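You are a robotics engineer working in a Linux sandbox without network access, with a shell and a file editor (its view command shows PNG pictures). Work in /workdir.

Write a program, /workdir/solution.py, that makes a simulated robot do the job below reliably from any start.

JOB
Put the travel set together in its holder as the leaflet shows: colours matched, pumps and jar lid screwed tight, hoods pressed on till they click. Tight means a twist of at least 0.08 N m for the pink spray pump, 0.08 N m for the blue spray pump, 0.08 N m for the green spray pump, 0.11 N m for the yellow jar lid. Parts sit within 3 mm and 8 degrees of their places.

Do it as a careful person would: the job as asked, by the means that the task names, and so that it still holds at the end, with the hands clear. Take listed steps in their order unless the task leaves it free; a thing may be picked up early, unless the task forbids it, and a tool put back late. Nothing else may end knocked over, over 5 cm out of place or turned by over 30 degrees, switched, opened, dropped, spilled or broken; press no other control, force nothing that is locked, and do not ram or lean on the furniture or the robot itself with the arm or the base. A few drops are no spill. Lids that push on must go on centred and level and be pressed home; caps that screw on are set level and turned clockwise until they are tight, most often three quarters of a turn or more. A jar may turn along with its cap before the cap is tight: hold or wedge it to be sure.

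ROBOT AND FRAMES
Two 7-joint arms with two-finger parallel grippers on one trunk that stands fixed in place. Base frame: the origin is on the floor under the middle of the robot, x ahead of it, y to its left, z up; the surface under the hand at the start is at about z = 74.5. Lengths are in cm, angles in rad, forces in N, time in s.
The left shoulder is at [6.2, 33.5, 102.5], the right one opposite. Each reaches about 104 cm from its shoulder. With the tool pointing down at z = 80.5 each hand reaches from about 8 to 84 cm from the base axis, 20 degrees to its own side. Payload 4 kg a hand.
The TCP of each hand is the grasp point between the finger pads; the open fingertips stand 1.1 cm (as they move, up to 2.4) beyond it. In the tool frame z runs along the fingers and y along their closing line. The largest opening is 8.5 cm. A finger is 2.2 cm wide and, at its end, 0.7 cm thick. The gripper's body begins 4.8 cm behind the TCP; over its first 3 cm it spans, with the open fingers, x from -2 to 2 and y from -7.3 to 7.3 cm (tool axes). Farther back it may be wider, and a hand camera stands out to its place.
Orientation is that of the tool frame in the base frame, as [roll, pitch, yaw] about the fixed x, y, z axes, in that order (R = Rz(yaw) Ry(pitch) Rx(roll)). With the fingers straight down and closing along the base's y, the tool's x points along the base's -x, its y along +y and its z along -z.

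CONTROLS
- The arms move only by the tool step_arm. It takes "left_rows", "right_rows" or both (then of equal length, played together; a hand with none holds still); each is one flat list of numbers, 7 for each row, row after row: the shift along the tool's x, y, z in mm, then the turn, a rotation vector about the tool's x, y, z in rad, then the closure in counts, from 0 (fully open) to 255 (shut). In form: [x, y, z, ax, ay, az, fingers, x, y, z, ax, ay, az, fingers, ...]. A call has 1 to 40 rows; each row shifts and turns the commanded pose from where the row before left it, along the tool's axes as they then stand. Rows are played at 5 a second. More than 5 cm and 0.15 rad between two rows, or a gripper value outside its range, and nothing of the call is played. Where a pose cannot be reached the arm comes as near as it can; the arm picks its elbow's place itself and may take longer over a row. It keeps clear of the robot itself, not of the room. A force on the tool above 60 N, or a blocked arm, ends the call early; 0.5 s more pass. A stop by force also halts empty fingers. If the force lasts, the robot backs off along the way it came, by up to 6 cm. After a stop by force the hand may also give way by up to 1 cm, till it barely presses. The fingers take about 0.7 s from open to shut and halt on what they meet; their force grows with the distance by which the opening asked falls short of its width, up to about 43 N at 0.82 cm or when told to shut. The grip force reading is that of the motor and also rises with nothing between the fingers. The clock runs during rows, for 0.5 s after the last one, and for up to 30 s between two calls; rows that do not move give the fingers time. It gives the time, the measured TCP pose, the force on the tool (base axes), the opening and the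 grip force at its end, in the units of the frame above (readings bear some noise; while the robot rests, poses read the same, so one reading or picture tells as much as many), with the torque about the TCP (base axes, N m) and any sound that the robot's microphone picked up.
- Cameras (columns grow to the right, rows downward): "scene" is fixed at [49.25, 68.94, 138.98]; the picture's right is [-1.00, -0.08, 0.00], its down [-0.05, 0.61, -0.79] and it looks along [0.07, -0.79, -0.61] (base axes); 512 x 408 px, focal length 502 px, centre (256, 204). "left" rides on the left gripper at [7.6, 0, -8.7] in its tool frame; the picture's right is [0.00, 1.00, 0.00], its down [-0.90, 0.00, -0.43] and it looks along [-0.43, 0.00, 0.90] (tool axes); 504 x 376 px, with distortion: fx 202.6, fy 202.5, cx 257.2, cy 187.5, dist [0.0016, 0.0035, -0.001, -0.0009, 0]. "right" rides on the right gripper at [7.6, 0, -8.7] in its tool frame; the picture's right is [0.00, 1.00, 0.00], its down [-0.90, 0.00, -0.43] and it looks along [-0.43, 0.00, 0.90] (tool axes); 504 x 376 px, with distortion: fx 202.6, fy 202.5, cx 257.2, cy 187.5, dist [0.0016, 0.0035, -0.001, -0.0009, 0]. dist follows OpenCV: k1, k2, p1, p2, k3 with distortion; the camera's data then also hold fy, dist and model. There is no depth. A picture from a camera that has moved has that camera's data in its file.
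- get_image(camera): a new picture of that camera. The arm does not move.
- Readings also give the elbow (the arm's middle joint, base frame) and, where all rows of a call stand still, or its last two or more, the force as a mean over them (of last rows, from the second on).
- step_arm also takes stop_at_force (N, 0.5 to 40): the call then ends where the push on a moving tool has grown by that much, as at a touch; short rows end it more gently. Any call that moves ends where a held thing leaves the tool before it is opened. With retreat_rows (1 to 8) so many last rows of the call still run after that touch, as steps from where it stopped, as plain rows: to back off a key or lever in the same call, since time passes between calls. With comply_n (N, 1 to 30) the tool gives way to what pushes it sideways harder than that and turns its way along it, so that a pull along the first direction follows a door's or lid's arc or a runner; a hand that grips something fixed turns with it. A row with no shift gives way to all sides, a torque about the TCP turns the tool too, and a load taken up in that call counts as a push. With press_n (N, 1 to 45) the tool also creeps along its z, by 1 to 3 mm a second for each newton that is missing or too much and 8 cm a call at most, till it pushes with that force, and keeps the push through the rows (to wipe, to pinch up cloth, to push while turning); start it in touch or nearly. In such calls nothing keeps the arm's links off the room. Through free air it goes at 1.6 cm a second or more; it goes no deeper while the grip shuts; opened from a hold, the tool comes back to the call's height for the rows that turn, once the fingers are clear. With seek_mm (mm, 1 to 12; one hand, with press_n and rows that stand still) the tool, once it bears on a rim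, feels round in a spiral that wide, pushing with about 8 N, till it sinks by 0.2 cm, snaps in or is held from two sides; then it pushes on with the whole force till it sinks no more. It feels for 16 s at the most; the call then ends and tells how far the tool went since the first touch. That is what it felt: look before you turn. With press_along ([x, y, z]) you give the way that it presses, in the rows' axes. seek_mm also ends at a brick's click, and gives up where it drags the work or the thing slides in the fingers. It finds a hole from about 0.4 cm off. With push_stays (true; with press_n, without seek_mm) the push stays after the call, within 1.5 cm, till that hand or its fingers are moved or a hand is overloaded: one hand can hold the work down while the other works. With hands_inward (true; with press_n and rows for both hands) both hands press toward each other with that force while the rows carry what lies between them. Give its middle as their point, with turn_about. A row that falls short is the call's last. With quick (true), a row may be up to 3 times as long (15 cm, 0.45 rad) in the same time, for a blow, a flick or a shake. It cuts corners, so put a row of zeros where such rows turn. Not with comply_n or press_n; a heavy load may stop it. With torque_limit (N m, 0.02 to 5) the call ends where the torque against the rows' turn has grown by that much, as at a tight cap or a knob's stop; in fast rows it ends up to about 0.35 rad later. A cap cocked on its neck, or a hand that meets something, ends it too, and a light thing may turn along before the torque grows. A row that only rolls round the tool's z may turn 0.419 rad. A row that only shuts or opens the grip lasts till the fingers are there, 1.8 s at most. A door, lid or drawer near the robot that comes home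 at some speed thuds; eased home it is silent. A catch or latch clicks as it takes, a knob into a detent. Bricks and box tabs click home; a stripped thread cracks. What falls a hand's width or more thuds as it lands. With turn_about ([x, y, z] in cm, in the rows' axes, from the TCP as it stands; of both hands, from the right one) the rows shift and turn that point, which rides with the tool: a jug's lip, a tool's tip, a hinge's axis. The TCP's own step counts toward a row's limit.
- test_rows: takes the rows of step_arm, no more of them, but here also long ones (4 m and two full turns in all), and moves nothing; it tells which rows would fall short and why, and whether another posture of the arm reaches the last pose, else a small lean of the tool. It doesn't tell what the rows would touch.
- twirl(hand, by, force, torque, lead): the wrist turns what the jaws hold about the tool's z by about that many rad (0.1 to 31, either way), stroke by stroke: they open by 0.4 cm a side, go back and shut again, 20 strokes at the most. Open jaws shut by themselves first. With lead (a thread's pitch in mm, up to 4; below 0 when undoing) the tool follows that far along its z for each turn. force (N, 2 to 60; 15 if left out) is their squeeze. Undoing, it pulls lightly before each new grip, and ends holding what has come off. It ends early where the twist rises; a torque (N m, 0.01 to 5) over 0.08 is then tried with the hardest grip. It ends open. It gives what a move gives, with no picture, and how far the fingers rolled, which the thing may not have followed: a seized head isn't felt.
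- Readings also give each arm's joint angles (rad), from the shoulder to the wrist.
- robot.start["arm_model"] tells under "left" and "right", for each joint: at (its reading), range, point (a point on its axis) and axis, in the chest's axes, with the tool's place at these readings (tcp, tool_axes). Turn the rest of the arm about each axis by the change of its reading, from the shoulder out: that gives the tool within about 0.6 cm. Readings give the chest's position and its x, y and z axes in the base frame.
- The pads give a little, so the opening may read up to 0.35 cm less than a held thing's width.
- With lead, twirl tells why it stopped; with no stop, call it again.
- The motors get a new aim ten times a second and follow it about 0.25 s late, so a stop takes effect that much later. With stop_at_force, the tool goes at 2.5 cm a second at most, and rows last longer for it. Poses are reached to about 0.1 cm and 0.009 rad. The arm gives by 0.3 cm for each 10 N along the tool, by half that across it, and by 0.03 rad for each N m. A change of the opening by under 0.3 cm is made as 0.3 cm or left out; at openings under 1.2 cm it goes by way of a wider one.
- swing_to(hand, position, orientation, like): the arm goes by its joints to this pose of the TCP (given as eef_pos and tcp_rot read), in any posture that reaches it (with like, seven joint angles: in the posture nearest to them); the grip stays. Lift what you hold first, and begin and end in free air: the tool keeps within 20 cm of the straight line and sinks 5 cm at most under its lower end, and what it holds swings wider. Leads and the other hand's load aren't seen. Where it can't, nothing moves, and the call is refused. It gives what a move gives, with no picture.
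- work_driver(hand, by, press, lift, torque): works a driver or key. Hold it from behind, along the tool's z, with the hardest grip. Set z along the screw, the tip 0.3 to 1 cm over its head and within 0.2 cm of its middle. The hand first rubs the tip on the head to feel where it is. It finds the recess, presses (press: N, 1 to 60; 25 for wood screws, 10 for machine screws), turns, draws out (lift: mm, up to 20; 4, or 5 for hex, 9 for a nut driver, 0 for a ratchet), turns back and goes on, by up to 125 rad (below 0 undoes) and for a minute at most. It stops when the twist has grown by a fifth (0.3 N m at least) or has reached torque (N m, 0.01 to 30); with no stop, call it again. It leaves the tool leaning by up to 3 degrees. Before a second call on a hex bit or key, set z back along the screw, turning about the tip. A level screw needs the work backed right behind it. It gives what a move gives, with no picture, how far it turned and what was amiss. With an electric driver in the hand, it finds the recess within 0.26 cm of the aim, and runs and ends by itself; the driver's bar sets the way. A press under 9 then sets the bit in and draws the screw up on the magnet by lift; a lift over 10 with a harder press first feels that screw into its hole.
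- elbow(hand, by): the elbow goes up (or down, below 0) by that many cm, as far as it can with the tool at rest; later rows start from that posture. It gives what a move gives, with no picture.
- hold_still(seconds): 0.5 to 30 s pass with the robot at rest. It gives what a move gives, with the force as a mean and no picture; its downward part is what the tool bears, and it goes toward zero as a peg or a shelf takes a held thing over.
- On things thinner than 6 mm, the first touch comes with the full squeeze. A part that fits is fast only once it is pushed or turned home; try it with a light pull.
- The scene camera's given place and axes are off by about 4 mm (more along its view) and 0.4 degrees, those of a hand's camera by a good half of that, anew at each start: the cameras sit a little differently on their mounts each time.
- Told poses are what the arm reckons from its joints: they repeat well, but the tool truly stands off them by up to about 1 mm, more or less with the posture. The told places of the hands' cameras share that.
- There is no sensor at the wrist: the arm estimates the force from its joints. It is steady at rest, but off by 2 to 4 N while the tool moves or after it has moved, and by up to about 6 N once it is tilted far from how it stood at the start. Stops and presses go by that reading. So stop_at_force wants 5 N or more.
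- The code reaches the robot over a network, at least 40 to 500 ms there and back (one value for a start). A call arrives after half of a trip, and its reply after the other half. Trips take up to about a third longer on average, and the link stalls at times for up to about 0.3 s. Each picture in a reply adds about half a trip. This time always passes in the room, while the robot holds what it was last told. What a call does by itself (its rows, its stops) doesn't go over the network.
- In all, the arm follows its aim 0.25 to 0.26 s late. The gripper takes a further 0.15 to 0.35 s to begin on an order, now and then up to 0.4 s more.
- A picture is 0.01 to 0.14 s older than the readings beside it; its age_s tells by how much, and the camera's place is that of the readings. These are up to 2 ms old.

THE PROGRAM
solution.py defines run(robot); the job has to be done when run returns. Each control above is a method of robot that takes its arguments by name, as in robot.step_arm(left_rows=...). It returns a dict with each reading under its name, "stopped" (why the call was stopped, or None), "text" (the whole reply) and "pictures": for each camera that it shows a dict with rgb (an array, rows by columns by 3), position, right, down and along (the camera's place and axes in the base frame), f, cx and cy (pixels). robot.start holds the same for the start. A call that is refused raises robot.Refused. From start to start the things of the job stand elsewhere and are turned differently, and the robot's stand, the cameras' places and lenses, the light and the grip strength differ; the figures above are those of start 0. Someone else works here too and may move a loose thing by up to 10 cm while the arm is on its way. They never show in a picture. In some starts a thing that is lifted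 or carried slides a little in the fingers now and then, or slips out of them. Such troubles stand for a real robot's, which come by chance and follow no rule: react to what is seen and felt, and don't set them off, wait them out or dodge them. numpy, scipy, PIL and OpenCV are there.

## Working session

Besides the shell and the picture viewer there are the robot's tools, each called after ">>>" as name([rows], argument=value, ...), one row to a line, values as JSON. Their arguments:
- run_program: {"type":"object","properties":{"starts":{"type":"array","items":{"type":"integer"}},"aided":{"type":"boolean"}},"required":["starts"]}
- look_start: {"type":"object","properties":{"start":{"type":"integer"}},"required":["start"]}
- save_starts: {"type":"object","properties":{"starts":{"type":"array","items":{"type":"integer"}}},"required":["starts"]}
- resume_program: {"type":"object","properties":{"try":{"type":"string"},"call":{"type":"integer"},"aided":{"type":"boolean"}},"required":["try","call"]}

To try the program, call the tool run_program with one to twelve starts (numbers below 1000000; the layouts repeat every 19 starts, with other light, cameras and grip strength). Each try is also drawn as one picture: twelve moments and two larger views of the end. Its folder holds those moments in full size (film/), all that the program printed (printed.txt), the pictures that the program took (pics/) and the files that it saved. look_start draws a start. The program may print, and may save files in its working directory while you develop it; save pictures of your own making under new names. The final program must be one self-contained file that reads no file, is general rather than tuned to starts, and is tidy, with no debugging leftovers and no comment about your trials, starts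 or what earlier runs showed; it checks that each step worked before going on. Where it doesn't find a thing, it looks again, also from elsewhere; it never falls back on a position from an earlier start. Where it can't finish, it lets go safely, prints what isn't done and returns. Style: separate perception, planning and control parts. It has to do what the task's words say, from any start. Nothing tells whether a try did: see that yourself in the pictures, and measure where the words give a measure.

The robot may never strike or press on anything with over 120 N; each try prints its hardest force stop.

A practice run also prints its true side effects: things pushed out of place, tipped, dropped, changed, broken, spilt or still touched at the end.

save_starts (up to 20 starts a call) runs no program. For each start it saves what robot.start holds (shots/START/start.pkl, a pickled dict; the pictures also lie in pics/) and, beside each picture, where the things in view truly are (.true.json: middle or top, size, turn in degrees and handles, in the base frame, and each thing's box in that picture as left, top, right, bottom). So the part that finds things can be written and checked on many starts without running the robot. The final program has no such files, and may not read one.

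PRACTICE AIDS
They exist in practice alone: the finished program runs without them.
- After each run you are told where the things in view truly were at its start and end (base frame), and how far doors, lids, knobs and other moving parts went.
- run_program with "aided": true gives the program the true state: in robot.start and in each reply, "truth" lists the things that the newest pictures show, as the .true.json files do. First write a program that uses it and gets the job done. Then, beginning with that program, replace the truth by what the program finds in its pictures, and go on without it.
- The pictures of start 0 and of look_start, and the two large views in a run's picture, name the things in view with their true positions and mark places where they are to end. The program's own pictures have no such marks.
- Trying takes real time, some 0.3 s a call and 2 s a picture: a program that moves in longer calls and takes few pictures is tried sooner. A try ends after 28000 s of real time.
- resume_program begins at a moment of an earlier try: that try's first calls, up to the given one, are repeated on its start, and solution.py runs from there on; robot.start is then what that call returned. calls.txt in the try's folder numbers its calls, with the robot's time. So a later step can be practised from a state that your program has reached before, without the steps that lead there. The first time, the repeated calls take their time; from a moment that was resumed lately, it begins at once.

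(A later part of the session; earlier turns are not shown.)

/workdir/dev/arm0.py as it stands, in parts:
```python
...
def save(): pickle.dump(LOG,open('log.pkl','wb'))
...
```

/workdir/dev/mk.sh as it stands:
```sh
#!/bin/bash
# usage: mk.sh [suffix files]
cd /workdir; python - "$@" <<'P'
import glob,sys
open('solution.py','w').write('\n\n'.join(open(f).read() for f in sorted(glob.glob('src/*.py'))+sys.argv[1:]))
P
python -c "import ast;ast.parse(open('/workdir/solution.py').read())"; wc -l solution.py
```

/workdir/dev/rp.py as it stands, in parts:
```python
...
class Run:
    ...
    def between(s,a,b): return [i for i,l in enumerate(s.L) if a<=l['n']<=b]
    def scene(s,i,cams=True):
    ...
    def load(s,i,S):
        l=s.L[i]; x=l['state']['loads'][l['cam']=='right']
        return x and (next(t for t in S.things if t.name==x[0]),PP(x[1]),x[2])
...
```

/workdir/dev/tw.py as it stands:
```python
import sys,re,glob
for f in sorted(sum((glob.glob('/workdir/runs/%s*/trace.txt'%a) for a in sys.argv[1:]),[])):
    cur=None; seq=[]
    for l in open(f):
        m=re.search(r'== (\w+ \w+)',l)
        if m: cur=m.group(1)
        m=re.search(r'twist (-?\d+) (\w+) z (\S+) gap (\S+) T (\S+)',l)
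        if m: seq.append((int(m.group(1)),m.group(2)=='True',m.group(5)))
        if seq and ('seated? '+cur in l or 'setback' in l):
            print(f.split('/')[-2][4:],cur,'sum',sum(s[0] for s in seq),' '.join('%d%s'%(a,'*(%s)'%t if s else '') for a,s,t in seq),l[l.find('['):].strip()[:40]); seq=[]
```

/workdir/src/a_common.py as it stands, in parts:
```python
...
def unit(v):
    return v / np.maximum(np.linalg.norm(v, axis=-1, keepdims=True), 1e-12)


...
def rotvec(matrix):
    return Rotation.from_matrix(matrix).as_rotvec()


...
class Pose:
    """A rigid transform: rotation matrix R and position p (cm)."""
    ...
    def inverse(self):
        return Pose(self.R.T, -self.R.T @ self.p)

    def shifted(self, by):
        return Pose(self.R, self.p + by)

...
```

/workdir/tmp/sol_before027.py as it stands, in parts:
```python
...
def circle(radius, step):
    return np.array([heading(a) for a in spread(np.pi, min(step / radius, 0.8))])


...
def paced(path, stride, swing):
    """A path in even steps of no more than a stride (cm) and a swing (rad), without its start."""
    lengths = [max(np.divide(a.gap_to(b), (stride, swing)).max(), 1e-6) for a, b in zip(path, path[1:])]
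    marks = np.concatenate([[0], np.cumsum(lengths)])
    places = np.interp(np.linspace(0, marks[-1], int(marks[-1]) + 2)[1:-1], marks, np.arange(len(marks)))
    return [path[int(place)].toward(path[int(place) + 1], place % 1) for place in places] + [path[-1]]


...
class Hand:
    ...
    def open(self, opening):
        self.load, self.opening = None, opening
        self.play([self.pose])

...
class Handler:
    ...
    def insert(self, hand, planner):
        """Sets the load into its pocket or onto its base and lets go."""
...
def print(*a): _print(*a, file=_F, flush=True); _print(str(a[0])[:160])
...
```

```bash
cd /workdir && python - <<'E'
import sys; sys.path.insert(0,'/workdir/dev')
from rp import *
from PIL import Image
ims=[]
for n in ('027_start101','027_start110'):
    R=Run(n); ims.append(np.hstack([loadim(f)[20:320,60:460] for f in R.files[-3:]]))
im=np.vstack(ims).astype(float); Image.fromarray(np.clip(im*1.3,0,255).astype(np.uint8)).save('tmp/a.png')
E
grep -n "#58[0-9]\|#59[0-9]\|#57[0-9]" runs/027_start102/trace.txt | sed 's/np.float64//g; s/array//g' | cut -c1-200; grep -h "leant" runs/0*/trace.txt | cut -c1-150; python dev/tw.py 027 | cut -c1-170
```

```text
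133: 853.6 #570     touch True left [ 0.05 -0.03  1.18] F [-0.5, -0.2, 1.9]
134: 864.3 #581   located [35.84  1.07 75.76] [-1. -0. -0.] 
135: 864.3 #581   plan ('right', (8.9), 'w2.5+1.9', 'tilt 30 yaw 0', '')
136: 871.0 #584     drift green pump (([-0.19, -0.26, -0.04]), ([-0. , -0. , -0.3])) 
137: 876.5 #586     drift green pump (([-0.46, -0.29, -0.1 ]), ([-0. , -0. , -0.6])) 
138: 879.5 #590     step_arm {'the right forearm leant on something, up to 22': ''}
139: 884.4 #593     in hand None pred  fit 
140: 889.1 #596     in hand None pred  fit 
141: 889.1 #596     drift holder (([-0.25, -0.59,  0.15]), ([0.1, 0.1, 0.2])) 
142: 891.8 #598     in hand None pred  fit 
143: 891.8 #598     drift holder (([-0.24, -0.19, -0.04]), ([0.1, 0.2, 0.1])) 
144: 891.8 #598     feel tilt 60 yaw -90
 217.8 #139     step_arm {'the left forearm leant on something, up to 4 N': ''}
 219.2 #140     step_arm {'the left forearm leant on something, up to 5 N': ''}
 879.5 #590     step_arm {'the right forearm leant on something, up to 22': ''}
start101 pink pump sum 780 148 148 148 148 140*(0.07) 9*(0.08) 22*(0.12) 17 [-0.04 -0.3  -5.11] tilt 0.1
start101 blue pump sum 775 148 148 148 148 147*(0.13) 17 2*(0.08) 17 [-0.16 -0.11 -5.1 ] tilt 0.3
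start101 green pump sum 792 148 148 148 148 148 9*(0.2) 17 9*(0.16) 17 [ 0.15 -0.44 -3.89] tilt 0.6
start101 yellow lid sum 571 83 83 83 83 83 83 39*(0.21) 16 1*(0.13) 17 [-0.1  -0.28 -5.11] tilt 0.7
start102 pink pump sum 772 148 148 148 148 143*(-0.07) 17 3*(-0.14) 17 [ 0.19 -0.12 -4.89] tilt 0.6
start102 blue pump sum 754 148 148 26*(-0.2) 17 148 148 92*(-0.16) 11*(-0.2) 3*(-0.12) 13*(-0.18) [ 0.36 -0.24 -4.81] tilt 0.8
start102 green pump sum 758 148 148 148 148 135*(-0.16) 16 12*(-0.21) 3*(-0.05) [ 0.02 -0.51 -4.74] tilt 0.7
start102 yellow lid sum 560 47*(0.14) 17 82 83 33*(0.06) 17 83 83 83 14*(0.2) 2*(0.13) 4*(0.13) 3*(-0.05) 4*(-0.07) 5*(0.1) [-0.39 -0.13 -5.43] tilt 0.4
start103 pink pump sum 825 52*(0.07) 17 51*(0.06) 17 148 148 148 129*(0.18) 17 82*(-0.01) 16 [ 0.21  0.01 -5.02] tilt 0.4
start103 blue pump sum 847 148 148 147 148 148 36*(-0.03) 17 38*(0.14) 17 [ 0.05 -0.14 -5.  ] tilt 0.8
start103 green pump sum 771 148 148 148 148 82*(-0.01) 17 25*(0.15) 17 21*(0.12) 17 [-0.   -0.23 -4.97] tilt 0.1
start103 yellow lid sum 577 19*(0.26) 17 83 23*(0.15) 17 83 20*(0.05) 17 12*(0.0) 17 83 35*(-0.05) 17 83 23*(0.07) 10*(0.05) 15*(-0.1) 3*(-0.07) [ 0.9  -0.04 -4.48] tilt 
start104 pink pump sum 748 148 148 148 147 132*(-0.36) 16 2*(-0.36) 7*(-0.23) [-0.24 -0.24 -4.18] tilt 0.9
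start104 blue pump sum 745 148 148 148 148 130*(-0.12) 16 3*(-0.29) 4*(-0.22) [-0.3   0.62 -4.21] tilt 0.8
start104 green pump sum 766 129*(-0.15) 17 148 148 19*(-0.25) 17 47*(-0.17) 17 148 41*(-0.08) 17 13*(-0.37) 5*(-0.25) [ 0.49 -0.28 -4.38] tilt 0.8
start104 yellow lid sum 566 78 78 78 78 78 78 77*(0.11) 2*(-0.01) 2*(-0.02) 3*(0.01) 4*(0.07) 3*(0.07) 3*(0.05) 4*(-0.18) [ 0.06  0.48 -4.78] tilt 0.2
start105 pink pump sum 761 148 148 148 105*(0.05) 17 148 10*(0.11) 17 3*(-0.1) 17 [ 0.84 -0.05 -5.11] tilt 1.0
start105 blue pump sum 813 148 93*(0.11) 17 148 69*(-0.02) 17 10*(0.12) 17 148 79*(-0.06) 17 46*(0.06) 4*(-0.07) [ 0.51  0.31 -4.93] tilt 1.3
start105 green pump sum 792 148 148 148 148 142*(-0.04) 17 24*(0.05) 17 [-0.1  -0.02 -5.46] tilt 0.6
start105 yellow lid sum 559 83 82 83 83 83 83 38*(0.07) 12*(0.07) 10*(0.01) 2*(0.16) [ 0.1  -0.27 -4.82] tilt 0.6
start107 pink pump sum 783 148 60*(-0.15) 17 148 24*(-0.14) 17 148 148 20*(-0.22) 17 19*(-0.27) 17 [-0.08 -0.06 -4.38] tilt 0.3
start107 blue pump sum 778 147 148 148 148 124*(-0.04) 17 35*(-0.16) 11*(-0.05) [-0.76 -0.22 -4.4 ] tilt 0.4
start107 green pump sum 754 148 148 148 148 127*(-0.24) 17 1*(-0.33) 17 [ 0.06  0.23 -4.24] tilt 1.0
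start107 yellow lid sum 560 83 83 83 60*(-0.14) 17 83 30*(-0.13) 17 83 3*(-0.16) 4*(-0.15) 3*(-0.23) 4*(-0.34) 2*(-0.2) 5*(-0.22) [-0.07 -0.21 -5.19] tilt 0.8
start108 pink pump sum 831 148 93*(-0.05) 17 148 148 148 57*(-0.05) 17 39*(-0.05) 16 [ 0.26 -0.18 -3.94] tilt 0.6
start108 blue pump sum 808 148 148 25*(-0.13) 17 148 148 96*(0.01) 17 55*(-0.12) 6*(-0.09) [ 0.33  0.08 -3.9 ] tilt 0.8
start108 green pump sum 745 148 148 148 148 115*(-0.04) 17 4*(-0.06) 17 [ 0.14 -0.01 -3.85] tilt 0.2
start108 yellow lid sum 563 88 87 88 88 88 88 9*(-0.17) 11*(-0.15) 6*(-0.14) 10*(-0.17) [-0.16  0.18 -5.59] tilt 0.2
start110 pink pump sum 742 148 148 148 148 130*(0.06) 4*(0.15) 3*(0.13) 5*(0.13) 3*(0.06) 5*(0.12) [-0.15  0.47 -4.35] tilt 0.1
start110 blue pump sum 745 148 148 148 148 129*(0.03) 6*(0.16) 5*(0.18) 4*(0.14) 4*(0.17) 5*(0.13) [ 0.02 -0.6  -4.47] tilt 0.9
start110 green pump sum 752 148 13*(-0.15) 17 94*(0.04) 17 148 148 130*(-0.13) 9*(-0.09) 3*(-0.12) 9*(-0.11) 2*(0.03) 14*(-0.07) [ 0.28  0.63 -4.89] tilt 0.1
start110 yellow lid sum 565 83 83 83 83 82 82 47*(0.07) 2*(0.13) 3*(0.17) 7*(0.16) 3*(0.2) 7*(0.2) [ 0.2   0.06 -5.24] tilt 0.7
start112 pink pump sum 805 122 122 122 123 122 110*(0.05) 12 55*(0.08) 17 [ 0.2  -0.37 -4.85] tilt 1.0
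start112 blue pump sum 799 148 148 148 148 129*(-0.08) 17 44*(-0.02) 17 [ 0.   -0.38 -4.91] tilt 0.6
start112 green pump sum 786 148 148 148 148 148 7*(-0.02) 17 5*(-0.08) 17 [ 0.01 -0.64 -4.84] tilt 0.9
start112 yellow lid sum 574 83 83 83 83 83 83 50*(-0.09) 3*(0.03) 6*(-0.07) 17 [-0.25 -0.33 -5.5 ] tilt 0.2
start116 pink pump sum 758 148 148 148 148 131*(0.04) 17 1*(0.23) 17 [ 0.64  0.46 -4.41] tilt 0.9
start116 blue pump sum 744 148 148 148 148 131*(0.06) 8*(0.25) 10*(0.06) 3*(0.16) [ 0.03  0.63 -4.29] tilt 1.1
start116 green pump sum 748 148 148 148 148 120*(0.12) 17 3*(0.13) 16 [ 0.5  -1.   -4.41] tilt 1.1
start116 yellow lid sum 560 83 83 83 83 83 83 49*(0.0) 3*(0.04) 2*(0.08) 8*(0.15) [-0.7   0.28 -5.48] tilt 0.8
start118 pink pump sum 760 148 148 148 148 144*(0.02) 3*(0.16) 4*(0.14) 17 [ 0.13  0.26 -4.58] tilt 0.3
start118 green pump sum 757 148 148 148 148 141*(0.11) 5*(0.09) 2*(0.06) 17 [ 0.52  0.36 -4.32] tilt 0.9
start118 blue pump sum 745 148 148 148 148 131*(0.04) 5*(0.09) 1*(-0.09) 5*(-0.13) 4*(0.06) 7*(0.03) [-0.35 -0.09 -5.39] tilt 0.8
start118 yellow lid sum 558 80*(0.06) 17 83 25*(0.13) 17 82 83 83 58*(-0.05) 15*(-0.03) 2*(-0.02) 5*(0.03) 3*(-0.08) 5*(0.01) [-0.11  1.09 -5.48] tilt 0.6
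start119 blue pump sum 773 148 148 148 148 145*(0.07) 17 2*(-0.02) 17 [ 0.08  0.03 -4.61] tilt 0.1
start119 green pump sum 770 147 148 148 148 139*(-0.11) 3*(-0.01) 20*(0.02) 17 [ 0.93 -0.13 -4.43] tilt 0.6
start119 pink pump sum 738 148 148 148 148 12*(0.0) 17 94*(-0.05) 3*(-0.02) 3*(-0.07) 17 [-0.09  0.28 -4.62] tilt 0.2
start119 yellow lid sum 569 82 83 4*(-0.29) 17 10*(-0.12) 17 11*(-0.26) 17 83 83 83 43*(-0.01) 17 3*(-0.09) 5*(-0.23) 2*(0.01) 9*(-0.31) [-0.21 -0.39 -5.23] tilt 0.4
```

View /workdir/tmp/a.png

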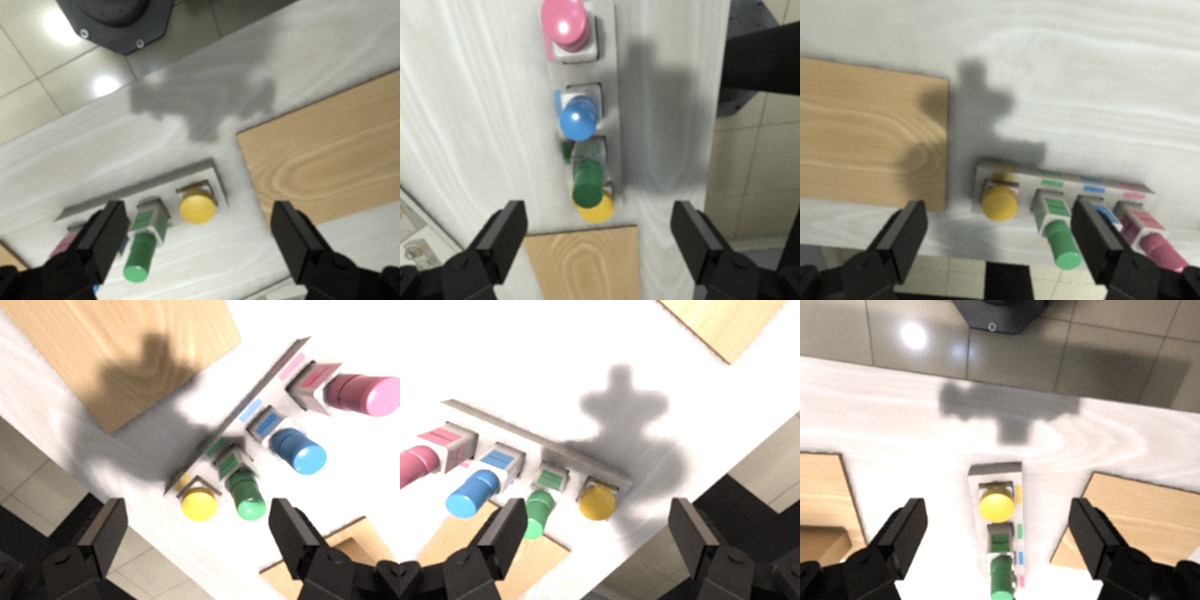

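```bash
cd /workdir && cat tmp/x2.py | head -60; cat tmp/x2m.py | cut -c1-300 | head; python - <<'E'
import sys; sys.path.insert(0,'/workdir/dev')
from rp import *
for n,a,b in (('027_start102',578,600),('020_start8',130,146)):
    R=Run(n)
    for i in R.between(a,b):
        l=R.L[i]; h=l['cam']; r=l['read']; T=Pose(Rotation.from_euler('xyz',r[h+'_tcp_rot']).as_matrix(),r[h+'_eef_pos'])
        print(n,l['n'],h,l['stack'][-5:-2],'tcp',T.p,'axis',T.axis,'x',T.R[:,0],'elbow',r[h+'_elbow'],'q',np.array(r[h+'_joint angles']))
E
sed -n 584,594p runs/027_start102/calls.txt; ls runs/027_start102/film
```

```text
np.set_printoptions(suppress=True, linewidth=220, precision=2)
def run(robot):
    rd = dict(robot.start); q0 = np.array(rd['right_joint angles']); print(q0, rd['right_eef_pos'], rd['right_elbow'])
    k = Kinematics(MODEL, Pose(np.eye(3), (-0.02, 0, 102.49)))
    P0 = Pose(Rotation.from_euler('xyz', rd['right_tcp_rot']).as_matrix(), rd['right_eef_pos'])
    P = Pose(pointing_down(np.radians(54), 0.26), [37.83, -7.03, 107.5]); q1 = k.solve(P)[0]
    def sw(tag, pose, like=None):
        try:
            r = robot.swing_to(hand='right', position=pose.p.tolist(), orientation=Rotation.from_matrix(pose.R).as_euler('xyz').tolist(), **({} if like is None else dict(like=like.tolist())))
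            print(tag, 'ok', r['clock'], np.array(r['right_joint angles']), 'like', like, r['right_eef_pos'], r['stopped']); return True
        except robot.Refused as e: print(tag, 'REF', e); return False
    def staged(tag, a, b, n):
        for i, q in enumerate(np.linspace(a, b, n + 1)[1:]):
            if not sw(tag + str(i), k.forward(q), q): break
    for yaw, lean, p in ((54, -0.26, [37.83, -7.03, 107.5]), (-89, -0.26, [40, 14.56, 107.5]), (-89, 0.26, [40, 14.56, 107.5])):
        P = Pose(pointing_down(np.radians(yaw), lean), p); q1 = k.solve(P)[0]; print(yaw, lean, q1)
        if not sw('direct', P, q1): staged('st', q0, q1, 3)
        sw('home', P0, q0) or staged('b', q1, q0, 3)
MODEL = {"at": [0.58957, 0.27192, 1.1006, 1.61635, -0.24522, 1.40342, -2.60403], "range": [[-3.05433, 3.05433], [-2.19911, 2.19911], [-3.05433, 3.05433], [0.03491, 2.53073], [-3.05433, 3.05433], [-2.04204, 2.04204], [-3.05433, 3.05433]], "point": [[6.0, -33.0, -12.84], [6.3, -33.45, 0.0], [11.35, -3
027_start102 578 right ['look_around', 'views_from', 'look'] tcp [33.52  6.59 90.4 ] axis [ 0.  0. -1.] x [-0.38  0.92  0.  ] elbow [35.01, -23.21, 131.4] q [ 0.35  0.83 -1.11  1.58  0.78  1.23  0.35]
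027_start102 581 right ['look_around', 'views_from', 'look'] tcp [31.05 -2.7  90.45] axis [-0.  0. -1.] x [-0.8 -0.6  0. ] elbow [43.69, -31.49, 121.1] q [ 0.07  1.13 -1.71  1.87  1.11  1.56  1.82]
027_start102 584 right ['bring', 'pick', 'look'] tcp [34.73  1.08 90.67] axis [ 0.5   0.   -0.87] x [0.87 0.   0.5 ] elbow [-2.51, -10.48, 137.0] q [ 1.97  0.59  1.12  2.07 -0.21  0.49 -0.84]
027_start102 586 right ['bring', 'pick', 'look'] tcp [34.75  1.08 80.92] axis [ 0.5  -0.01 -0.86] x [0.86 0.   0.5 ] elbow [3.2, -5.22, 133.99] q [ 1.7   0.72  0.71  2.14  0.22  0.21 -1.39]
027_start102 593 right ['bring', 'pick', 'look'] tcp [34.75  0.95 91.06] axis [ 0.5   0.   -0.86] x [ 0.86 -0.01  0.5 ] elbow [5.29, -15.49, 140.71] q [ 1.65  0.42  0.6   2.06  0.47  0.54 -1.51]
027_start102 596 right ['insert', 'bring_over', 'look'] tcp [ 46.92 -11.9   96.  ] axis [-0.    0.86 -0.5 ] x [-0.   -0.5  -0.86] elbow [28.3, -45.69, 135.8] q [-0.49  0.66 -0.52  1.93 -0.94  0.97 -0.81]
027_start102 598 right ['deliver', 'insert', 'look'] tcp [ 46.83 -11.86  92.3 ] axis [-0.01  0.86 -0.5 ] x [ 0.   -0.5  -0.86] elbow [30.81, -46.81, 133.62] q [-0.49  0.74 -0.51  1.95 -0.96  0.9  -0.72]
020_start8 130 left ['look_around', 'views_from', 'look'] tcp [45.65  8.91 90.42] axis [-0.   -0.01 -1.  ] x [ 0.99 -0.13 -0.  ] elbow [28.1, 29.09, 138.1] q [ 0.2   0.57 -0.52  1.65  0.31  1.   -0.69]
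020_start8 133 left ['look_around', 'views_from', 'look'] tcp [39.02 15.74 90.49] axis [ 0. -0. -1.] x [-0.13  0.99 -0.  ] elbow [14.09, 17.2, 140.7] q [ 1.14  0.42  0.89  1.99 -0.41  0.92 -1.74]
020_start8 136 left ['bring', 'pick', 'look'] tcp [38.53  9.18 90.42] axis [ 0.63  0.32 -0.71] x [0.63 0.31 0.71] elbow [-0.1, 7.79, 135.72] q [ 1.84  0.65  0.92  2.13  0.52  0.6  -1.95]
020_start8 138 left ['bring', 'pick', 'look'] tcp [38.51  9.12 80.51] axis [ 0.63  0.32 -0.71] x [0.63 0.32 0.7 ] elbow [4.8, 1.5, 130.41] q [ 1.63  0.84  0.61  2.17  0.87  0.45 -2.47]
020_start8 145 left ['bring', 'pick', 'look'] tcp [38.58  9.18 90.69] axis [ 0.63  0.31 -0.71] x [0.64 0.31 0.7 ] elbow [5.9, 11.48, 138.6] q [ 1.6   0.53  0.55  2.13  0.82  0.74 -2.24]
584 871.1 s get_image
585 876.5 s step_arm
586 876.5 s get_image
587 877.6 s step_arm
588 878.5 s step_arm
589 879.5 s step_arm
590 881.4 s step_arm
591 882.6 s step_arm
592 884.4 s step_arm
593 884.5 s get_image
594 884.8 s test_rows
00_0s.png
01_37s.png
02_119s.png
03_171s.png
04_248s.png
05_341s.png
06_525s.png
07_719s.png
08_889s.png
09_1041s.png
10_1282s.png
11_1428s.png
```

```bash
cd /workdir && python - <<'E'
from PIL import Image
import numpy as np,glob
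fs=['runs/027_start102/film/00_0s.png','runs/027_start102/film/07_719s.png','runs/027_start102/film/08_889s.png']+sorted(glob.glob('runs/020_start8/film/*'))[2:5]
ims=[Image.open(f).convert('RGB').resize((512,408)) for f in fs]; print(fs)
W=Image.new('RGB',(1536,816))
for i,m in enumerate(ims): W.paste(m,((i%3)*512,(i//3)*408))
W.save('tmp/a.png')
E
cat tmp/x2m.py | cut -c1-1200
```

```text
['runs/027_start102/film/00_0s.png', 'runs/027_start102/film/07_719s.png', 'runs/027_start102/film/08_889s.png', 'runs/020_start8/film/02_96s.png', 'runs/020_start8/film/03_176s.png', 'runs/020_start8/film/04_276s.png']
MODEL = {"at": [0.58957, 0.27192, 1.1006, 1.61635, -0.24522, 1.40342, -2.60403], "range": [[-3.05433, 3.05433], [-2.19911, 2.19911], [-3.05433, 3.05433], [0.03491, 2.53073], [-3.05433, 3.05433], [-2.04204, 2.04204], [-3.05433, 3.05433]], "point": [[6.0, -33.0, -12.84], [6.3, -33.45, 0.0], [11.35, -30.84, 20.27], [16.34, -27.15, 40.38], [34.29, -37.13, 36.78], [43.28, -42.46, 35.03], [43.31, -42.45, 18.28]], "axis": [[0.0, 0.0, 1.0], [-0.556, 0.8312, 0.0], [-0.2232, -0.1493, -0.9633], [0.4619, 0.854, -0.2394], [-0.8473, 0.5047, 0.1654], [0.5117, 0.8592, 0.0], [-0.0011, 0.0006, 1.0]], "slides": [False, False, False, False, False, False, False], "tcp": [43.32, -42.46, 4.08], "tool_axes": [[-1.0, -0.0003, -0.0011], [-0.0003, 1.0, -0.0006], [0.0011, -0.0006, -1.0]]}
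```

View /workdir/tmp/a.png

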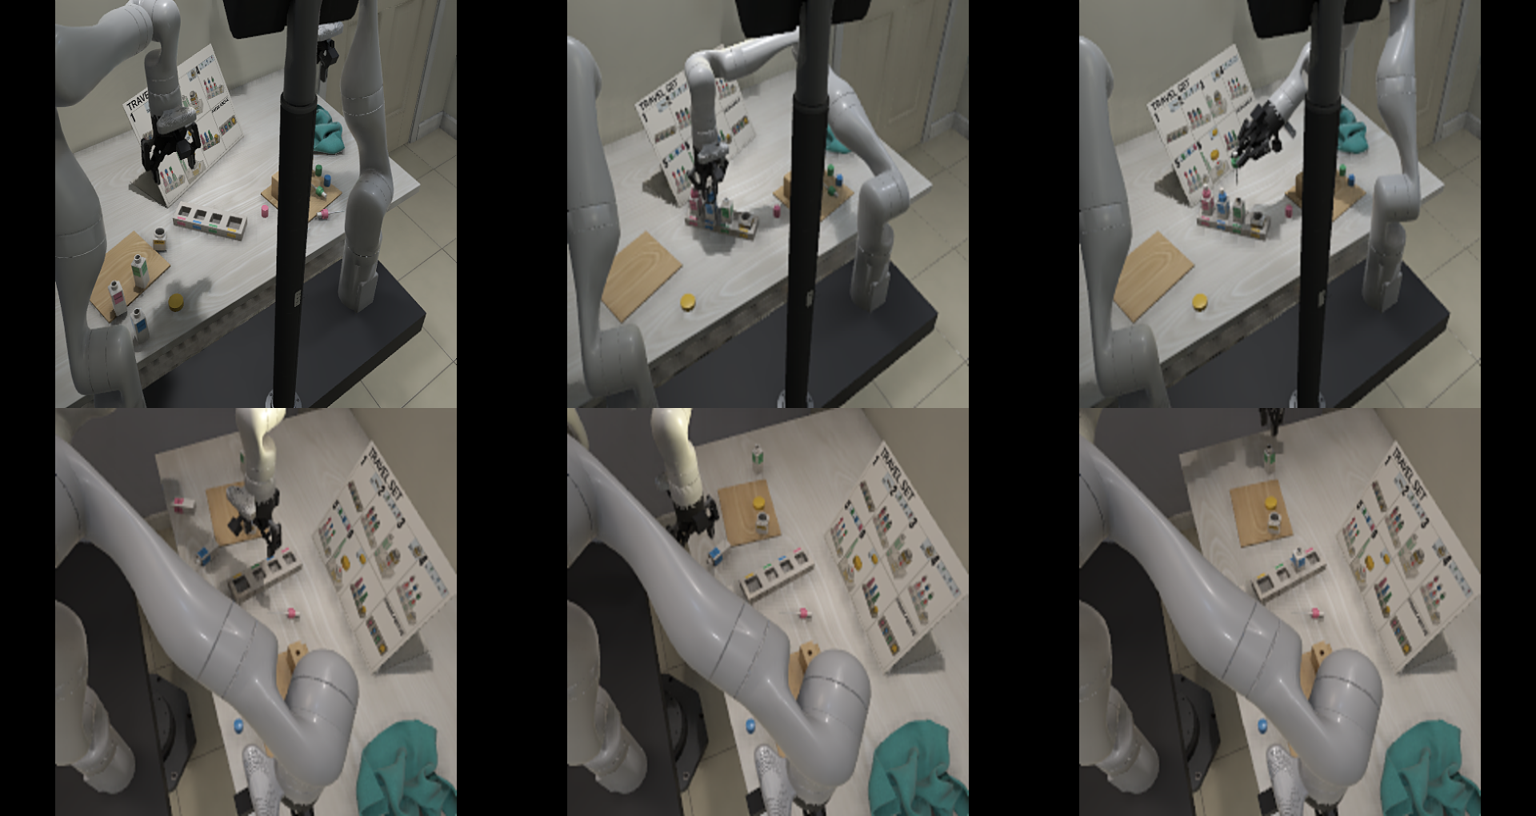

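```bash
cd /workdir && ls runs/027_start102/pics | head -4; cat runs/027_start102/pics/000_scene.json | cut -c1-600; python - <<'E'
import json,glob
for f in sorted(glob.glob('shots/*/pics/*scene.json')+glob.glob('runs/02[0-7]*/pics/000_scene.json')):
    d=json.load(open(f))
    if d['position'][0]<10: print(f,d['position'])
E
```

```text
000_left.json
000_left.png
000_right.json
000_right.png
{"position": [-48.3, 34.09, 172.62], "right": [-0.5345, -0.8452, 0.0], "down": [-0.556, 0.3516, -0.7531], "along": [0.6365, -0.4025, -0.6579], "f": 560.5, "cx": 256.0, "cy": 204.0, "age_s": 0.091}
runs/020_start7/pics/000_scene.json [-14.52, 26.72, 157.36]
runs/023_start11/pics/000_scene.json [0.62, -91.01, 145.15]
runs/023_start18/pics/000_scene.json [2.48, -100.13, 169.47]
runs/023_start19/pics/000_scene.json [3.75, -103.06, 162.21]
runs/027_start102/pics/000_scene.json [-48.3, 34.09, 172.62]
runs/027_start107/pics/000_scene.json [-44.88, -77.8, 212.97]
runs/027_start108/pics/000_scene.json [-12.04, 24.43, 169.66]
shots/11/pics/000_scene.json [0.62, -91.01, 145.15]
shots/18/pics/000_scene.json [2.48, -100.13, 169.47]
shots/7/pics/000_scene.json [-14.52, 26.72, 157.36]
```

```bash
cd /workdir && cat > tmp/el.py <<'E'
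import sys; sys.path.insert(0,'/workdir/dev')
from rp import *
rows=[]
for name in sorted(glob.glob('/workdir/runs/02[037]_*')):
    L,_=pickle.load(open(name+'/log.pkl','rb'))
    for l in L:
        h=l['cam']; r=l['read']; T=Pose(Rotation.from_euler('xyz',r[h+'_tcp_rot']).as_matrix(),r[h+'_eef_pos']); s=1 if h=='left' else -1
        m=np.array([1,s,1]); e=np.array(r[h+'_elbow'])*m; w=(T.p-30.95*T.axis)*m; sh=np.array([6.25,33.5,102.5])
        line=unit(w-sh); up=unit(Z-line*line[2]); out=np.cross(up,line); d=e-sh
        rows.append((name.split('/')[-1],l['n'],h,l['stack'][-2],e,w,np.degrees(np.arctan2(d@out,d@up)),T.axis*m,np.array(r[h+'_joint angles'])))
pickle.dump(rows,open('/workdir/tmp/el.pkl','wb'))
rows.sort(key=lambda r:np.hypot(r[4][0]+4,r[4][1]))
print(len(rows))
for r in rows[:40]: print(r[0],r[1],r[2][0],r[3][:8],'el',r[4].round(0),'wr',r[5].round(0),'sw %.0f'%r[6],'ax',r[7].round(1))
print(np.percentile([r[6] for r in rows],[0,1,5,25,50,75,95,99,100]))
E
python tmp/el.py
```

```text
5838
023_start17 833 r call el [  3.  -2. 125.] wr [ 34.  -6. 121.] sw -65 ax [ 0. -0. -1.]
027_start118 299 l call el [  4.   1. 129.] wr [ 32.  -9. 121.] sw -51 ax [ 0.  0. -1.]
020_start17 244 r call el [  4.   2. 130.] wr [ 31. -12. 121.] sw -46 ax [ 0.  0. -1.]
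023_start18 387 r call el [  4.  -1. 127.] wr [ 30.   6. 112.] sw -54 ax [ 0.8  0.3 -0.5]
023_start22 244 l call el [  4.  -3. 124.] wr [ 28.  -9. 106.] sw -44 ax [ 0.9  0.  -0.5]
023_start16 54 r call el [  3.   4. 132.] wr [ 33.   2. 121.] sw -49 ax [-0.  0. -1.]
023_start16 879 l call el [  2.  -6. 118.] wr [ 33.  -1. 121.] sw -83 ax [-0. -0. -1.]
027_start107 51 r call el [  3.   4. 132.] wr [ 32.  11. 122.] sw -54 ax [ 0. -0. -1.]
023_start22 235 l call el [  4.  -3. 124.] wr [ 28.  -9. 106.] sw -43 ax [ 0.9  0.  -0.5]
020_start8 328 r call el [ -1.   8. 136.] wr [  7.   3. 105.] sw -15 ax [ 0.9  0.  -0.5]
023_start22 788 l call el [  4.   3. 132.] wr [ 21. -19. 117.] sw -27 ax [ 0.5 -0.  -0.9]
020_start17 517 r call el [  4.   2. 130.] wr [  9. -23. 112.] sw -9 ax [ 0.8  0.3 -0.5]
023_start11 291 r call el [  4.   1. 130.] wr [ 23. -13. 108.] sw -28 ax [ 0.5  0.  -0.9]
020_start8 286 r call el [ -0.   8. 136.] wr [  8.   3. 106.] sw -14 ax [ 0.9  0.  -0.5]
023_start19 433 l call el [  4.   3. 132.] wr [ 26.  -6. 112.] sw -32 ax [ 0.9  0.  -0.5]
027_start102 288 r call el [  2.   6. 134.] wr [ 17.  -1. 108.] sw -23 ax [ 0.5 -0.  -0.9]
023_start17 244 r call el [  5.  -0. 128.] wr [ 32. -13. 121.] sw -50 ax [ 0. -0. -1.]
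020_start8 136 l call el [ -0.   8. 136.] wr [ 19.  -1. 112.] sw -29 ax [ 0.6  0.3 -0.7]
023_start11 289 r call el [  3.   5. 134.] wr [ 23. -13. 117.] sw -29 ax [ 0.5  0.  -0.9]
023_start19 435 l call el [  5.   1. 130.] wr [ 26.  -7. 108.] sw -33 ax [ 0.9  0.  -0.5]
027_start102 586 r call el [  3.   5. 134.] wr [ 19.  -1. 108.] sw -25 ax [ 0.5  0.  -0.9]
027_start107 516 l call el [  5.  -2. 126.] wr [ 36.   2. 121.] sw -66 ax [ 0. -0. -1.]
020_start8 138 l call el [  5.   2. 130.] wr [ 19.  -1. 102.] sw -24 ax [ 0.6  0.3 -0.7]
020_start17 519 r call el [  5.   0. 129.] wr [  9. -23. 108.] sw -7 ax [ 0.8  0.3 -0.5]
023_start17 324 r call el [  4.   4. 132.] wr [ 24.   7. 108.] sw -36 ax [ 0.4  0.5 -0.8]
023_start22 790 l call el [  5.  -1. 128.] wr [ 21. -19. 108.] sw -26 ax [ 0.5 -0.  -0.9]
020_start17 327 r call el [  4.   4. 133.] wr [ 23.   1. 108.] sw -30 ax [ 0.5  0.  -0.9]
020_start8 239 l call el [  3.   7. 135.] wr [  8.  -3. 106.] sw -9 ax [ 0.9  0.  -0.5]
023_start22 237 l call el [  2.  -7. 113.] wr [28. -9. 96.] sw -56 ax [ 0.9  0.  -0.5]
023_start22 797 l call el [  5.   4. 133.] wr [ 21. -19. 118.] sw -24 ax [ 0.5 -0.  -0.9]
023_start17 322 r call el [  0.   9. 136.] wr [ 24.   7. 116.] sw -37 ax [ 0.4  0.5 -0.8]
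020_start8 218 l call el [  3.   7. 135.] wr [  8.  -3. 106.] sw -9 ax [ 0.9  0.  -0.5]
023_start18 389 r call el [  5.  -3. 124.] wr [ 30.   6. 108.] sw -54 ax [ 0.8  0.3 -0.5]
020_start17 325 r call el [ -0.   9. 137.] wr [ 23.   1. 117.] sw -35 ax [ 0.5  0.  -0.9]
020_start17 1319 r call el [  6.  -2. 126.] wr [ 35. -12. 122.] sw -59 ax [ 0. -0. -1.]
020_start8 115 l call el [ -2.  10. 137.] wr [ 14.  -3. 113.] sw -24 ax [ 0.7  0.  -0.7]
020_start7 287 r call el [  4.   7. 135.] wr [ 17.  -1. 108.] sw -20 ax [ 0.5  0.  -0.9]
020_start17 426 r call el [  6.   4. 133.] wr [ 26.   6. 109.] sw -36 ax [ 0.3  0.5 -0.8]
020_start17 333 r call el [ -0.  10. 137.] wr [ 23.   0. 118.] sw -34 ax [ 0.5  0.  -0.9]
023_start11 298 r call el [  4.   6. 135.] wr [ 23. -13. 118.] sw -25 ax [ 0.5  0.  -0.9]
[-85.52 -65.74 -51.23 -16.56   8.13  34.13  65.38  82.38 114.93]
```

```bash
cd /workdir && python - <<'E'
import json,numpy as np,cv2
from PIL import Image
out=[]
for n in ('027_start102','027_start107'):
    d=json.load(open(f'runs/{n}/pics/000_scene.json')); im=np.array(Image.open(f'runs/{n}/pics/000_scene.png').convert('RGB'))
    R=np.array([d['right'],d['down'],d['along']])
    for z in range(80,160,10):
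        q=R@(np.array([-5,0,z])-d['position']); u=q[:2]/q[2]*d['f']+(d['cx'],d['cy']); cv2.circle(im,tuple(int(v) for v in u),3,(255,0,0),-1)
    out.append(im)
Image.fromarray(np.hstack(out)).save('tmp/a.png')
import pickle
rows=pickle.load(open('tmp/el.pkl','rb')); D=np.array([np.hypot(r[4][0]+5,r[4][1]) for r in rows])
print([(t,int((D<t).sum())) for t in (9,10,11,13,15,17,20)],len(D))
E
```

```text
[(9, 7), (10, 25), (11, 39), (13, 59), (15, 83), (17, 108), (20, 168)] 5838
```

View /workdir/tmp/a.png

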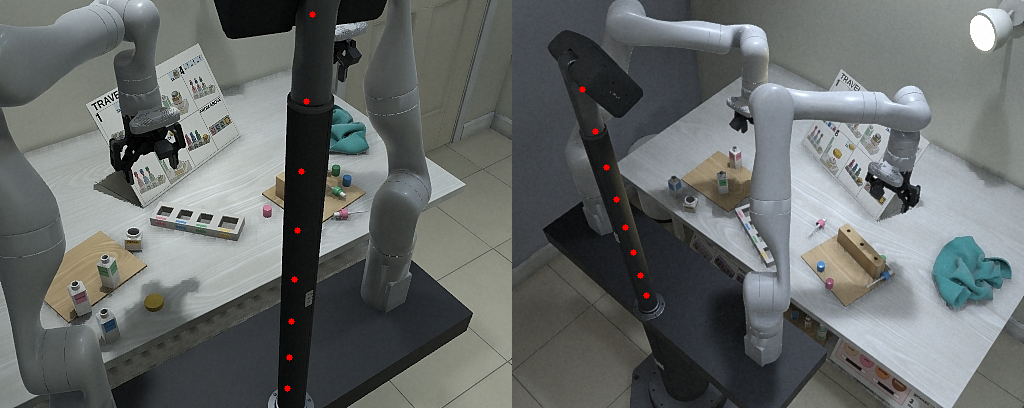

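```bash
cd /workdir
cat > tmp/x3.py <<'E'

np.set_printoptions(suppress=True, linewidth=220, precision=2)
def run(robot):
    rd = dict(robot.start)
    def pose(): return Pose(Rotation.from_euler('xyz', rd['right_tcp_rot']).as_matrix(), rd['right_eef_pos'])
    def show(tag, r):
        rd.update(r); e = rd['right_elbow']
        odd = {a: str(v)[:200] for a, v in r.items() if not a.startswith(('left_', 'right_', 'chest')) and a not in ('text', 'truth', 'pictures', 'clock') and v is not None and 'joints allow' not in a}
        print(tag, 't', rd['clock'], 'tcp', rd['right_eef_pos'], 'el', e, 'd %.1f' % np.hypot(e[0] + 5, e[1]), 'q', np.array(rd['right_joint angles']), odd)
    def move(tag, dz, stride, **k):
        P = pose(); poses = paced([P, P.shifted(Z * dz)], stride, 0.05)
        steps = [a.inverse() @ b for a, b in zip([P] + poses, poses)]
        show(tag, robot.step_arm(right_rows=[float(v) for s in steps for v in (*s.p * 10, *rotvec(s.R), 123)], **k))
    show('start', {})
    move('down', -9.7, 0.5, stop_at_force=9.0); move('down2', -3.5, 0.5, stop_at_force=9.0); move('up', 13.2, 4.0)
    for by in (30,):
        try: show('elbow %d' % by, robot.elbow(hand='right', by=by))
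        except robot.Refused as e: print('REF', e)
    move('down', -9.7, 0.5, stop_at_force=9.0); move('down2', -3.5, 0.5, stop_at_force=9.0); move('up', 13.2, 4.0)
    for by in (5, -5, -5, 3, 15, 15):
        try: show('elbow %d' % by, robot.elbow(hand='right', by=by))
        except robot.Refused as e: print('REF', e)
E
dev/mk.sh tmp/x3.py
```

```text
2289 solution.py
```

>>> resume_program(try="027_start102", call=584)

```text
start 102: the program ran to its end; ended at 898 s after 13 calls; force stops 0; side effects: none; picture: runs/028_start102/film.png
truly, at the start (base frame, cm): travel set holder middle [48.5, -8.8, 75.8], turned -138.0 degrees; pink travel bottle middle [37.3, 25.3, 79.5], turned -180.0 degrees; blue travel bottle middle [27.8, 22.7, 78.7], turned -86.0 degrees; green travel bottle middle [41.1, 17.2, 79.5], turned -52.0 degrees; yellow travel jar middle [50.0, 7.8, 77.0], turned -27.0 degrees; pink spray pump middle [29.6, -43.8, 75.7], turned 162.0 degrees; pink pump hood middle [41.9, -25.8, 75.8], turned -116.0 degrees; blue spray pump middle [28.0, -29.9, 75.8], turned -80.0 degrees; blue pump hood middle [39.8, -50.5, 76.6], turned 106.0 degrees; green spray pump middle [39.6, -45.1, 76.6], turned 11.0 degrees; green pump hood middle [45.0, -50.8, 76.6], turned 163.0 degrees; yellow jar lid middle [30.7, 11.4, 75.1], turned -31.0 degrees; pump rack middle [41.8, -40.9, 78.2], turned -80.0 degrees; bottle board middle [47.4, 21.2, 74.9], turned -73.0 degrees; teal face towel middle [61.5, -64.0, 76.5], its own corners [[67.7, -73.8, 75.9], [54.8, -64.0, 74.8], [54.3, -65.2, 78.6], [71.9, -54.8, 74.8]], 32% lying open
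truly, at the end (base frame, cm): travel set holder middle [48.5, -8.8, 75.8], turned -138.0 degrees; pink travel bottle middle [54.9, -2.9, 79.2], turned -140.0 degrees; blue travel bottle middle [50.9, -6.6, 79.2], turned 130.0 degrees; green travel bottle middle [46.9, -10.1, 79.2], turned -48.0 degrees; yellow travel jar middle [42.3, -14.3, 77.1], turned 132.0 degrees; pink spray pump middle [54.9, -2.9, 80.9], turned 81.0 degrees; pink pump hood middle [41.9, -25.8, 75.8], turned -116.0 degrees; blue spray pump middle [50.9, -6.6, 80.9], turned 150.0 degrees; blue pump hood middle [39.8, -50.5, 76.6], turned 106.0 degrees; green spray pump middle [38.2, 1.1, 75.8], turned 90.0 degrees; green pump hood middle [45.0, -50.8, 76.6], turned 163.0 degrees; yellow jar lid middle [30.7, 11.4, 75.1], turned -31.0 degrees; bottle board middle [47.4, 21.2, 74.9], turned -73.0 degrees; pump rack middle [41.8, -40.9, 78.2], turned -80.0 degrees
start t 871.1 tcp [34.72, 1.1, 90.68] el [-2.5, -10.49, 136.99] d 10.8 q [ 1.97  0.59  1.12  2.07 -0.21  0.49 -0.84] {}
down t 875.7 tcp [34.76, 1.02, 80.88] el [3.2, -5.2, 133.98] d 9.7 q [ 1.7   0.72  0.72  2.15  0.14  0.19 -1.29] {}
down2 t 877.9 tcp [34.75, 1.06, 77.44] el [4.39, -2.71, 131.69] d 9.8 q [ 1.65  0.8   0.65  2.15  0.35  0.11 -1.55] {}
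up t 879.5 tcp [34.72, 1.0, 90.65] el [4.69, -14.9, 140.4] d 17.8 q [ 1.68  0.44  0.65  2.06  0.41  0.51 -1.44] {}
elbow 30 t 880.7 tcp [34.72, 1.04, 90.61] el [7.11, -16.02, 140.97] d 20.1 q [ 1.54  0.41  0.46  2.06  0.57  0.56 -1.6 ] {'right hand out of reach, approached as far as the arm can': 'row 1'}
down t 885.3 tcp [34.74, 1.08, 80.98] el [6.01, -6.61, 135.3] d 12.8 q [ 1.59  0.67  0.56  2.14  0.62  0.24 -1.76] {}
down2 t 887.4 tcp [34.72, 1.07, 77.44] el [5.2, -3.1, 132.11] d 10.7 q [ 1.62  0.78  0.6   2.15  0.61  0.12 -1.8 ] {}
up t 889.0 tcp [34.69, 1.01, 90.64] el [7.4, -16.2, 140.98] d 20.4 q [ 1.52  0.41  0.43  2.06  0.59  0.56 -1.61] {}
elbow 5 t 889.8 tcp [34.68, 1.01, 90.59] el [7.4, -16.2, 140.98] d 20.4 q [ 1.52  0.41  0.43  2.06  0.59  0.56 -1.61] {'right hand out of reach, approached as far as the arm can': 'row 1'}
elbow -5 t 892.5 tcp [34.72, 1.07, 90.6] el [-3.21, -9.91, 136.39] d 10.1 q [ 1.99  0.62  1.16  2.07 -0.28  0.5  -0.77] {}
elbow -5 t 893.4 tcp [34.71, 1.07, 90.6] el [-3.2, -9.9, 136.5] d 10.1 q [ 1.99  0.62  1.16  2.07 -0.28  0.5  -0.77] {'right hand out of reach, approached as far as the arm can': 'row 1'}
elbow 3 t 895.0 tcp [34.71, 1.08, 90.61] el [0.71, -12.6, 138.9] d 13.8 q [ 1.86  0.51  0.93  2.06  0.09  0.48 -1.13] {}
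elbow 15 t 896.6 tcp [34.72, 1.08, 90.61] el [5.2, -15.1, 140.5] d 18.2 q [ 1.65  0.43  0.61  2.06  0.45  0.52 -1.48] {'right hand out of reach, approached as far as the arm can': 'row 1'}
elbow 15 t 897.9 tcp [34.72, 1.07, 90.62] el [8.09, -16.49, 141.1] d 21.1 q [ 1.48  0.4   0.38  2.05  0.62  0.57 -1.65] {'right hand out of reach, approached as far as the arm can': 'row 1'}
```

```bash
cd /workdir && cat > tmp/el2.py <<'E'
import sys; sys.path.insert(0,'/workdir/dev')
from rp import *
rows=pickle.load(open('/workdir/tmp/el.pkl','rb')); sh=np.array([6.25,33.5,102.5]); U,F=42.1,31.4
def pred(w,sw):
    span=np.linalg.norm(w-sh); line=(w-sh)/span; up=unit(Z-line*line[2]); out=np.cross(up,line)
    al=(U*U-F*F+span*span)/(2*span); e=sh+al*line+np.sqrt(max(U*U-al*al,0))*(np.cos(sw)*up+np.sin(sw)*out); return np.hypot(e[0]+5,e[1])
D=np.array([np.hypot(r[4][0]+5,r[4][1]) for r in rows]); lean=np.array([r[7][2]>-0.98 for r in rows])
for sw in (-0.3,-0.45,-0.6,-0.8):
    P=np.array([pred(r[5],sw) for r in rows]); print('swivel',sw)
    for a,b in ((0,8),(8,11),(11,14),(14,17),(17,20),(20,25),(25,99)):
        m=(P>=a)&(P<b); print('  pred %d-%d: leaning %d near %d | upright %d near %d'%(a,b,(m&lean).sum(),(m&lean&(D<11.5)).sum(),(m&~lean).sum(),(m&~lean&(D<11.5)).sum()))
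E
python tmp/el2.py; sed -n '/== pink pump/,/== blue pump/p' runs/027_start119/trace.txt | grep -v "drift\|in hand" | sed 's/np.float64//g; s/array//g' | cut -c1-150 | head -30
```

```text
swivel -0.3
  pred 0-8: leaning 6 near 4 | upright 0 near 0
  pred 8-11: leaning 7 near 2 | upright 0 near 0
  pred 11-14: leaning 23 near 8 | upright 0 near 0
  pred 14-17: leaning 67 near 7 | upright 2 near 0
  pred 17-20: leaning 76 near 8 | upright 77 near 3
  pred 20-25: leaning 196 near 3 | upright 445 near 6
  pred 25-99: leaning 823 near 0 | upright 4116 near 0
swivel -0.45
  pred 0-8: leaning 15 near 6 | upright 0 near 0
  pred 8-11: leaning 30 near 10 | upright 0 near 0
  pred 11-14: leaning 74 near 6 | upright 5 near 0
  pred 14-17: leaning 72 near 7 | upright 105 near 3
  pred 17-20: leaning 71 near 3 | upright 265 near 6
  pred 20-25: leaning 227 near 0 | upright 632 near 0
  pred 25-99: leaning 709 near 0 | upright 3633 near 0
swivel -0.6
  pred 0-8: leaning 50 near 15 | upright 0 near 0
  pred 8-11: leaning 83 near 10 | upright 9 near 0
  pred 11-14: leaning 57 near 4 | upright 122 near 4
  pred 14-17: leaning 73 near 3 | upright 297 near 5
  pred 17-20: leaning 164 near 0 | upright 300 near 0
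  pred 20-25: leaning 128 near 0 | upright 627 near 0
  pred 25-99: leaning 643 near 0 | upright 3285 near 0
swivel -0.8
  pred 0-8: leaning 142 near 22 | upright 36 near 0
  pred 8-11: leaning 47 near 6 | upright 177 near 5
  pred 11-14: leaning 130 near 4 | upright 251 near 4
  pred 14-17: leaning 90 near 0 | upright 232 near 0
  pred 17-20: leaning 85 near 0 | upright 282 near 0
  pred 20-25: leaning 106 near 0 | upright 713 near 0
  pred 25-99: leaning 598 near 0 | upright 2949 near 0
 345.4 #242 == pink pump 0.0
 358.5 #253   located [ 54.53 -21.08  75.76] [ 0.77 -0.64 -0.  ] 
 358.5 #253   plan ('right', (5.4), 'w2.5+1.9', 'tilt 15 yaw 140', 'RELAY')
 396.6 #271     touch True left [ 0.02 -0.05  1.34] F [-0.8, -0.1, 1.1]
 408.4 #282   located [49.59 -8.66 75.76] [-1.  0. -0.] 
 408.4 #282   plan ('left', (4.6), 'w2.5+1.9', 'tilt 15 yaw -0', 'RELAY')
 450.1 #302     touch True left [ 0.03 -0.06  1.17] F [-3.4, 0.3, 0.9]
 465.9 #315   located [49.67 -8.96 75.76] [-1.   -0.01 -0.  ] 
 465.9 #315   plan ('left', (4.6), 'w2.5+1.9', 'tilt 15 yaw 0', 'RELAY')
 505.5 #335     touch True left [ 0.03 -0.04  1.19] F [-3.8, -0.1, -0.7]
 522.7 #348   located [49.76 -8.91 75.76] [-1.    0.01 -0.  ] 
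 522.7 #348   plan ('left', (4.6), 'w2.5+1.9', 'tilt 15 yaw -0', 'RELAY')
 565.3 #368     touch True left [0.01 0.03 1.18] F [-4.9, 1.3, 1.4]
 568.2 #370   !! setback no grip takes the pink pump to its place ['_run_code', '<module>', 'run', 'run', 'assemble', 'advance', 'bring']
pink pump: no grip takes the pink pump to its place
 576.7 #379   set  blue pump LOOSE UNFAST 
 576.7 #379 == blue pump 0.0
 994.2 #613 == pink pump 0.6
1004.5 #622   located [49.77 -8.94 75.76] [-1. -0. -0.] 
1004.5 #622   plan ('left', (9.6), 'w2.5+1.9', 'tilt 30 yaw 0', '')
1039.9 #641     feel tilt 60 yaw 79
1053.8 #646     touch True left [-0.04 -0.04  1.13] F [-5.2, 2.4, 0.6]
1077.1 #660     twist 148 False z 85.07 gap 2.51 T -0.01 
1094.1 #668     twist 148 False z 85.13 gap 2.51 T -0.18 
1111.5 #676     twist 148 False z 85.08 gap 2.51 T 0.05 
1129.6 #684     twist 148 False z 85.04 gap 2.48 T -0.12 
1140.8 #691     twist 12 True z 85.23 gap 2.51 T 0.0 
1142.3 #692     twist 17 False z 85.20 gap 2.51 T 0.03 P
1156.7 #700     twist 94 True z 85.12 gap 2.51 T -0.05 
1157.8 #701     twist 3 True z 85.04 gap 2.57 T -0.02 P
```

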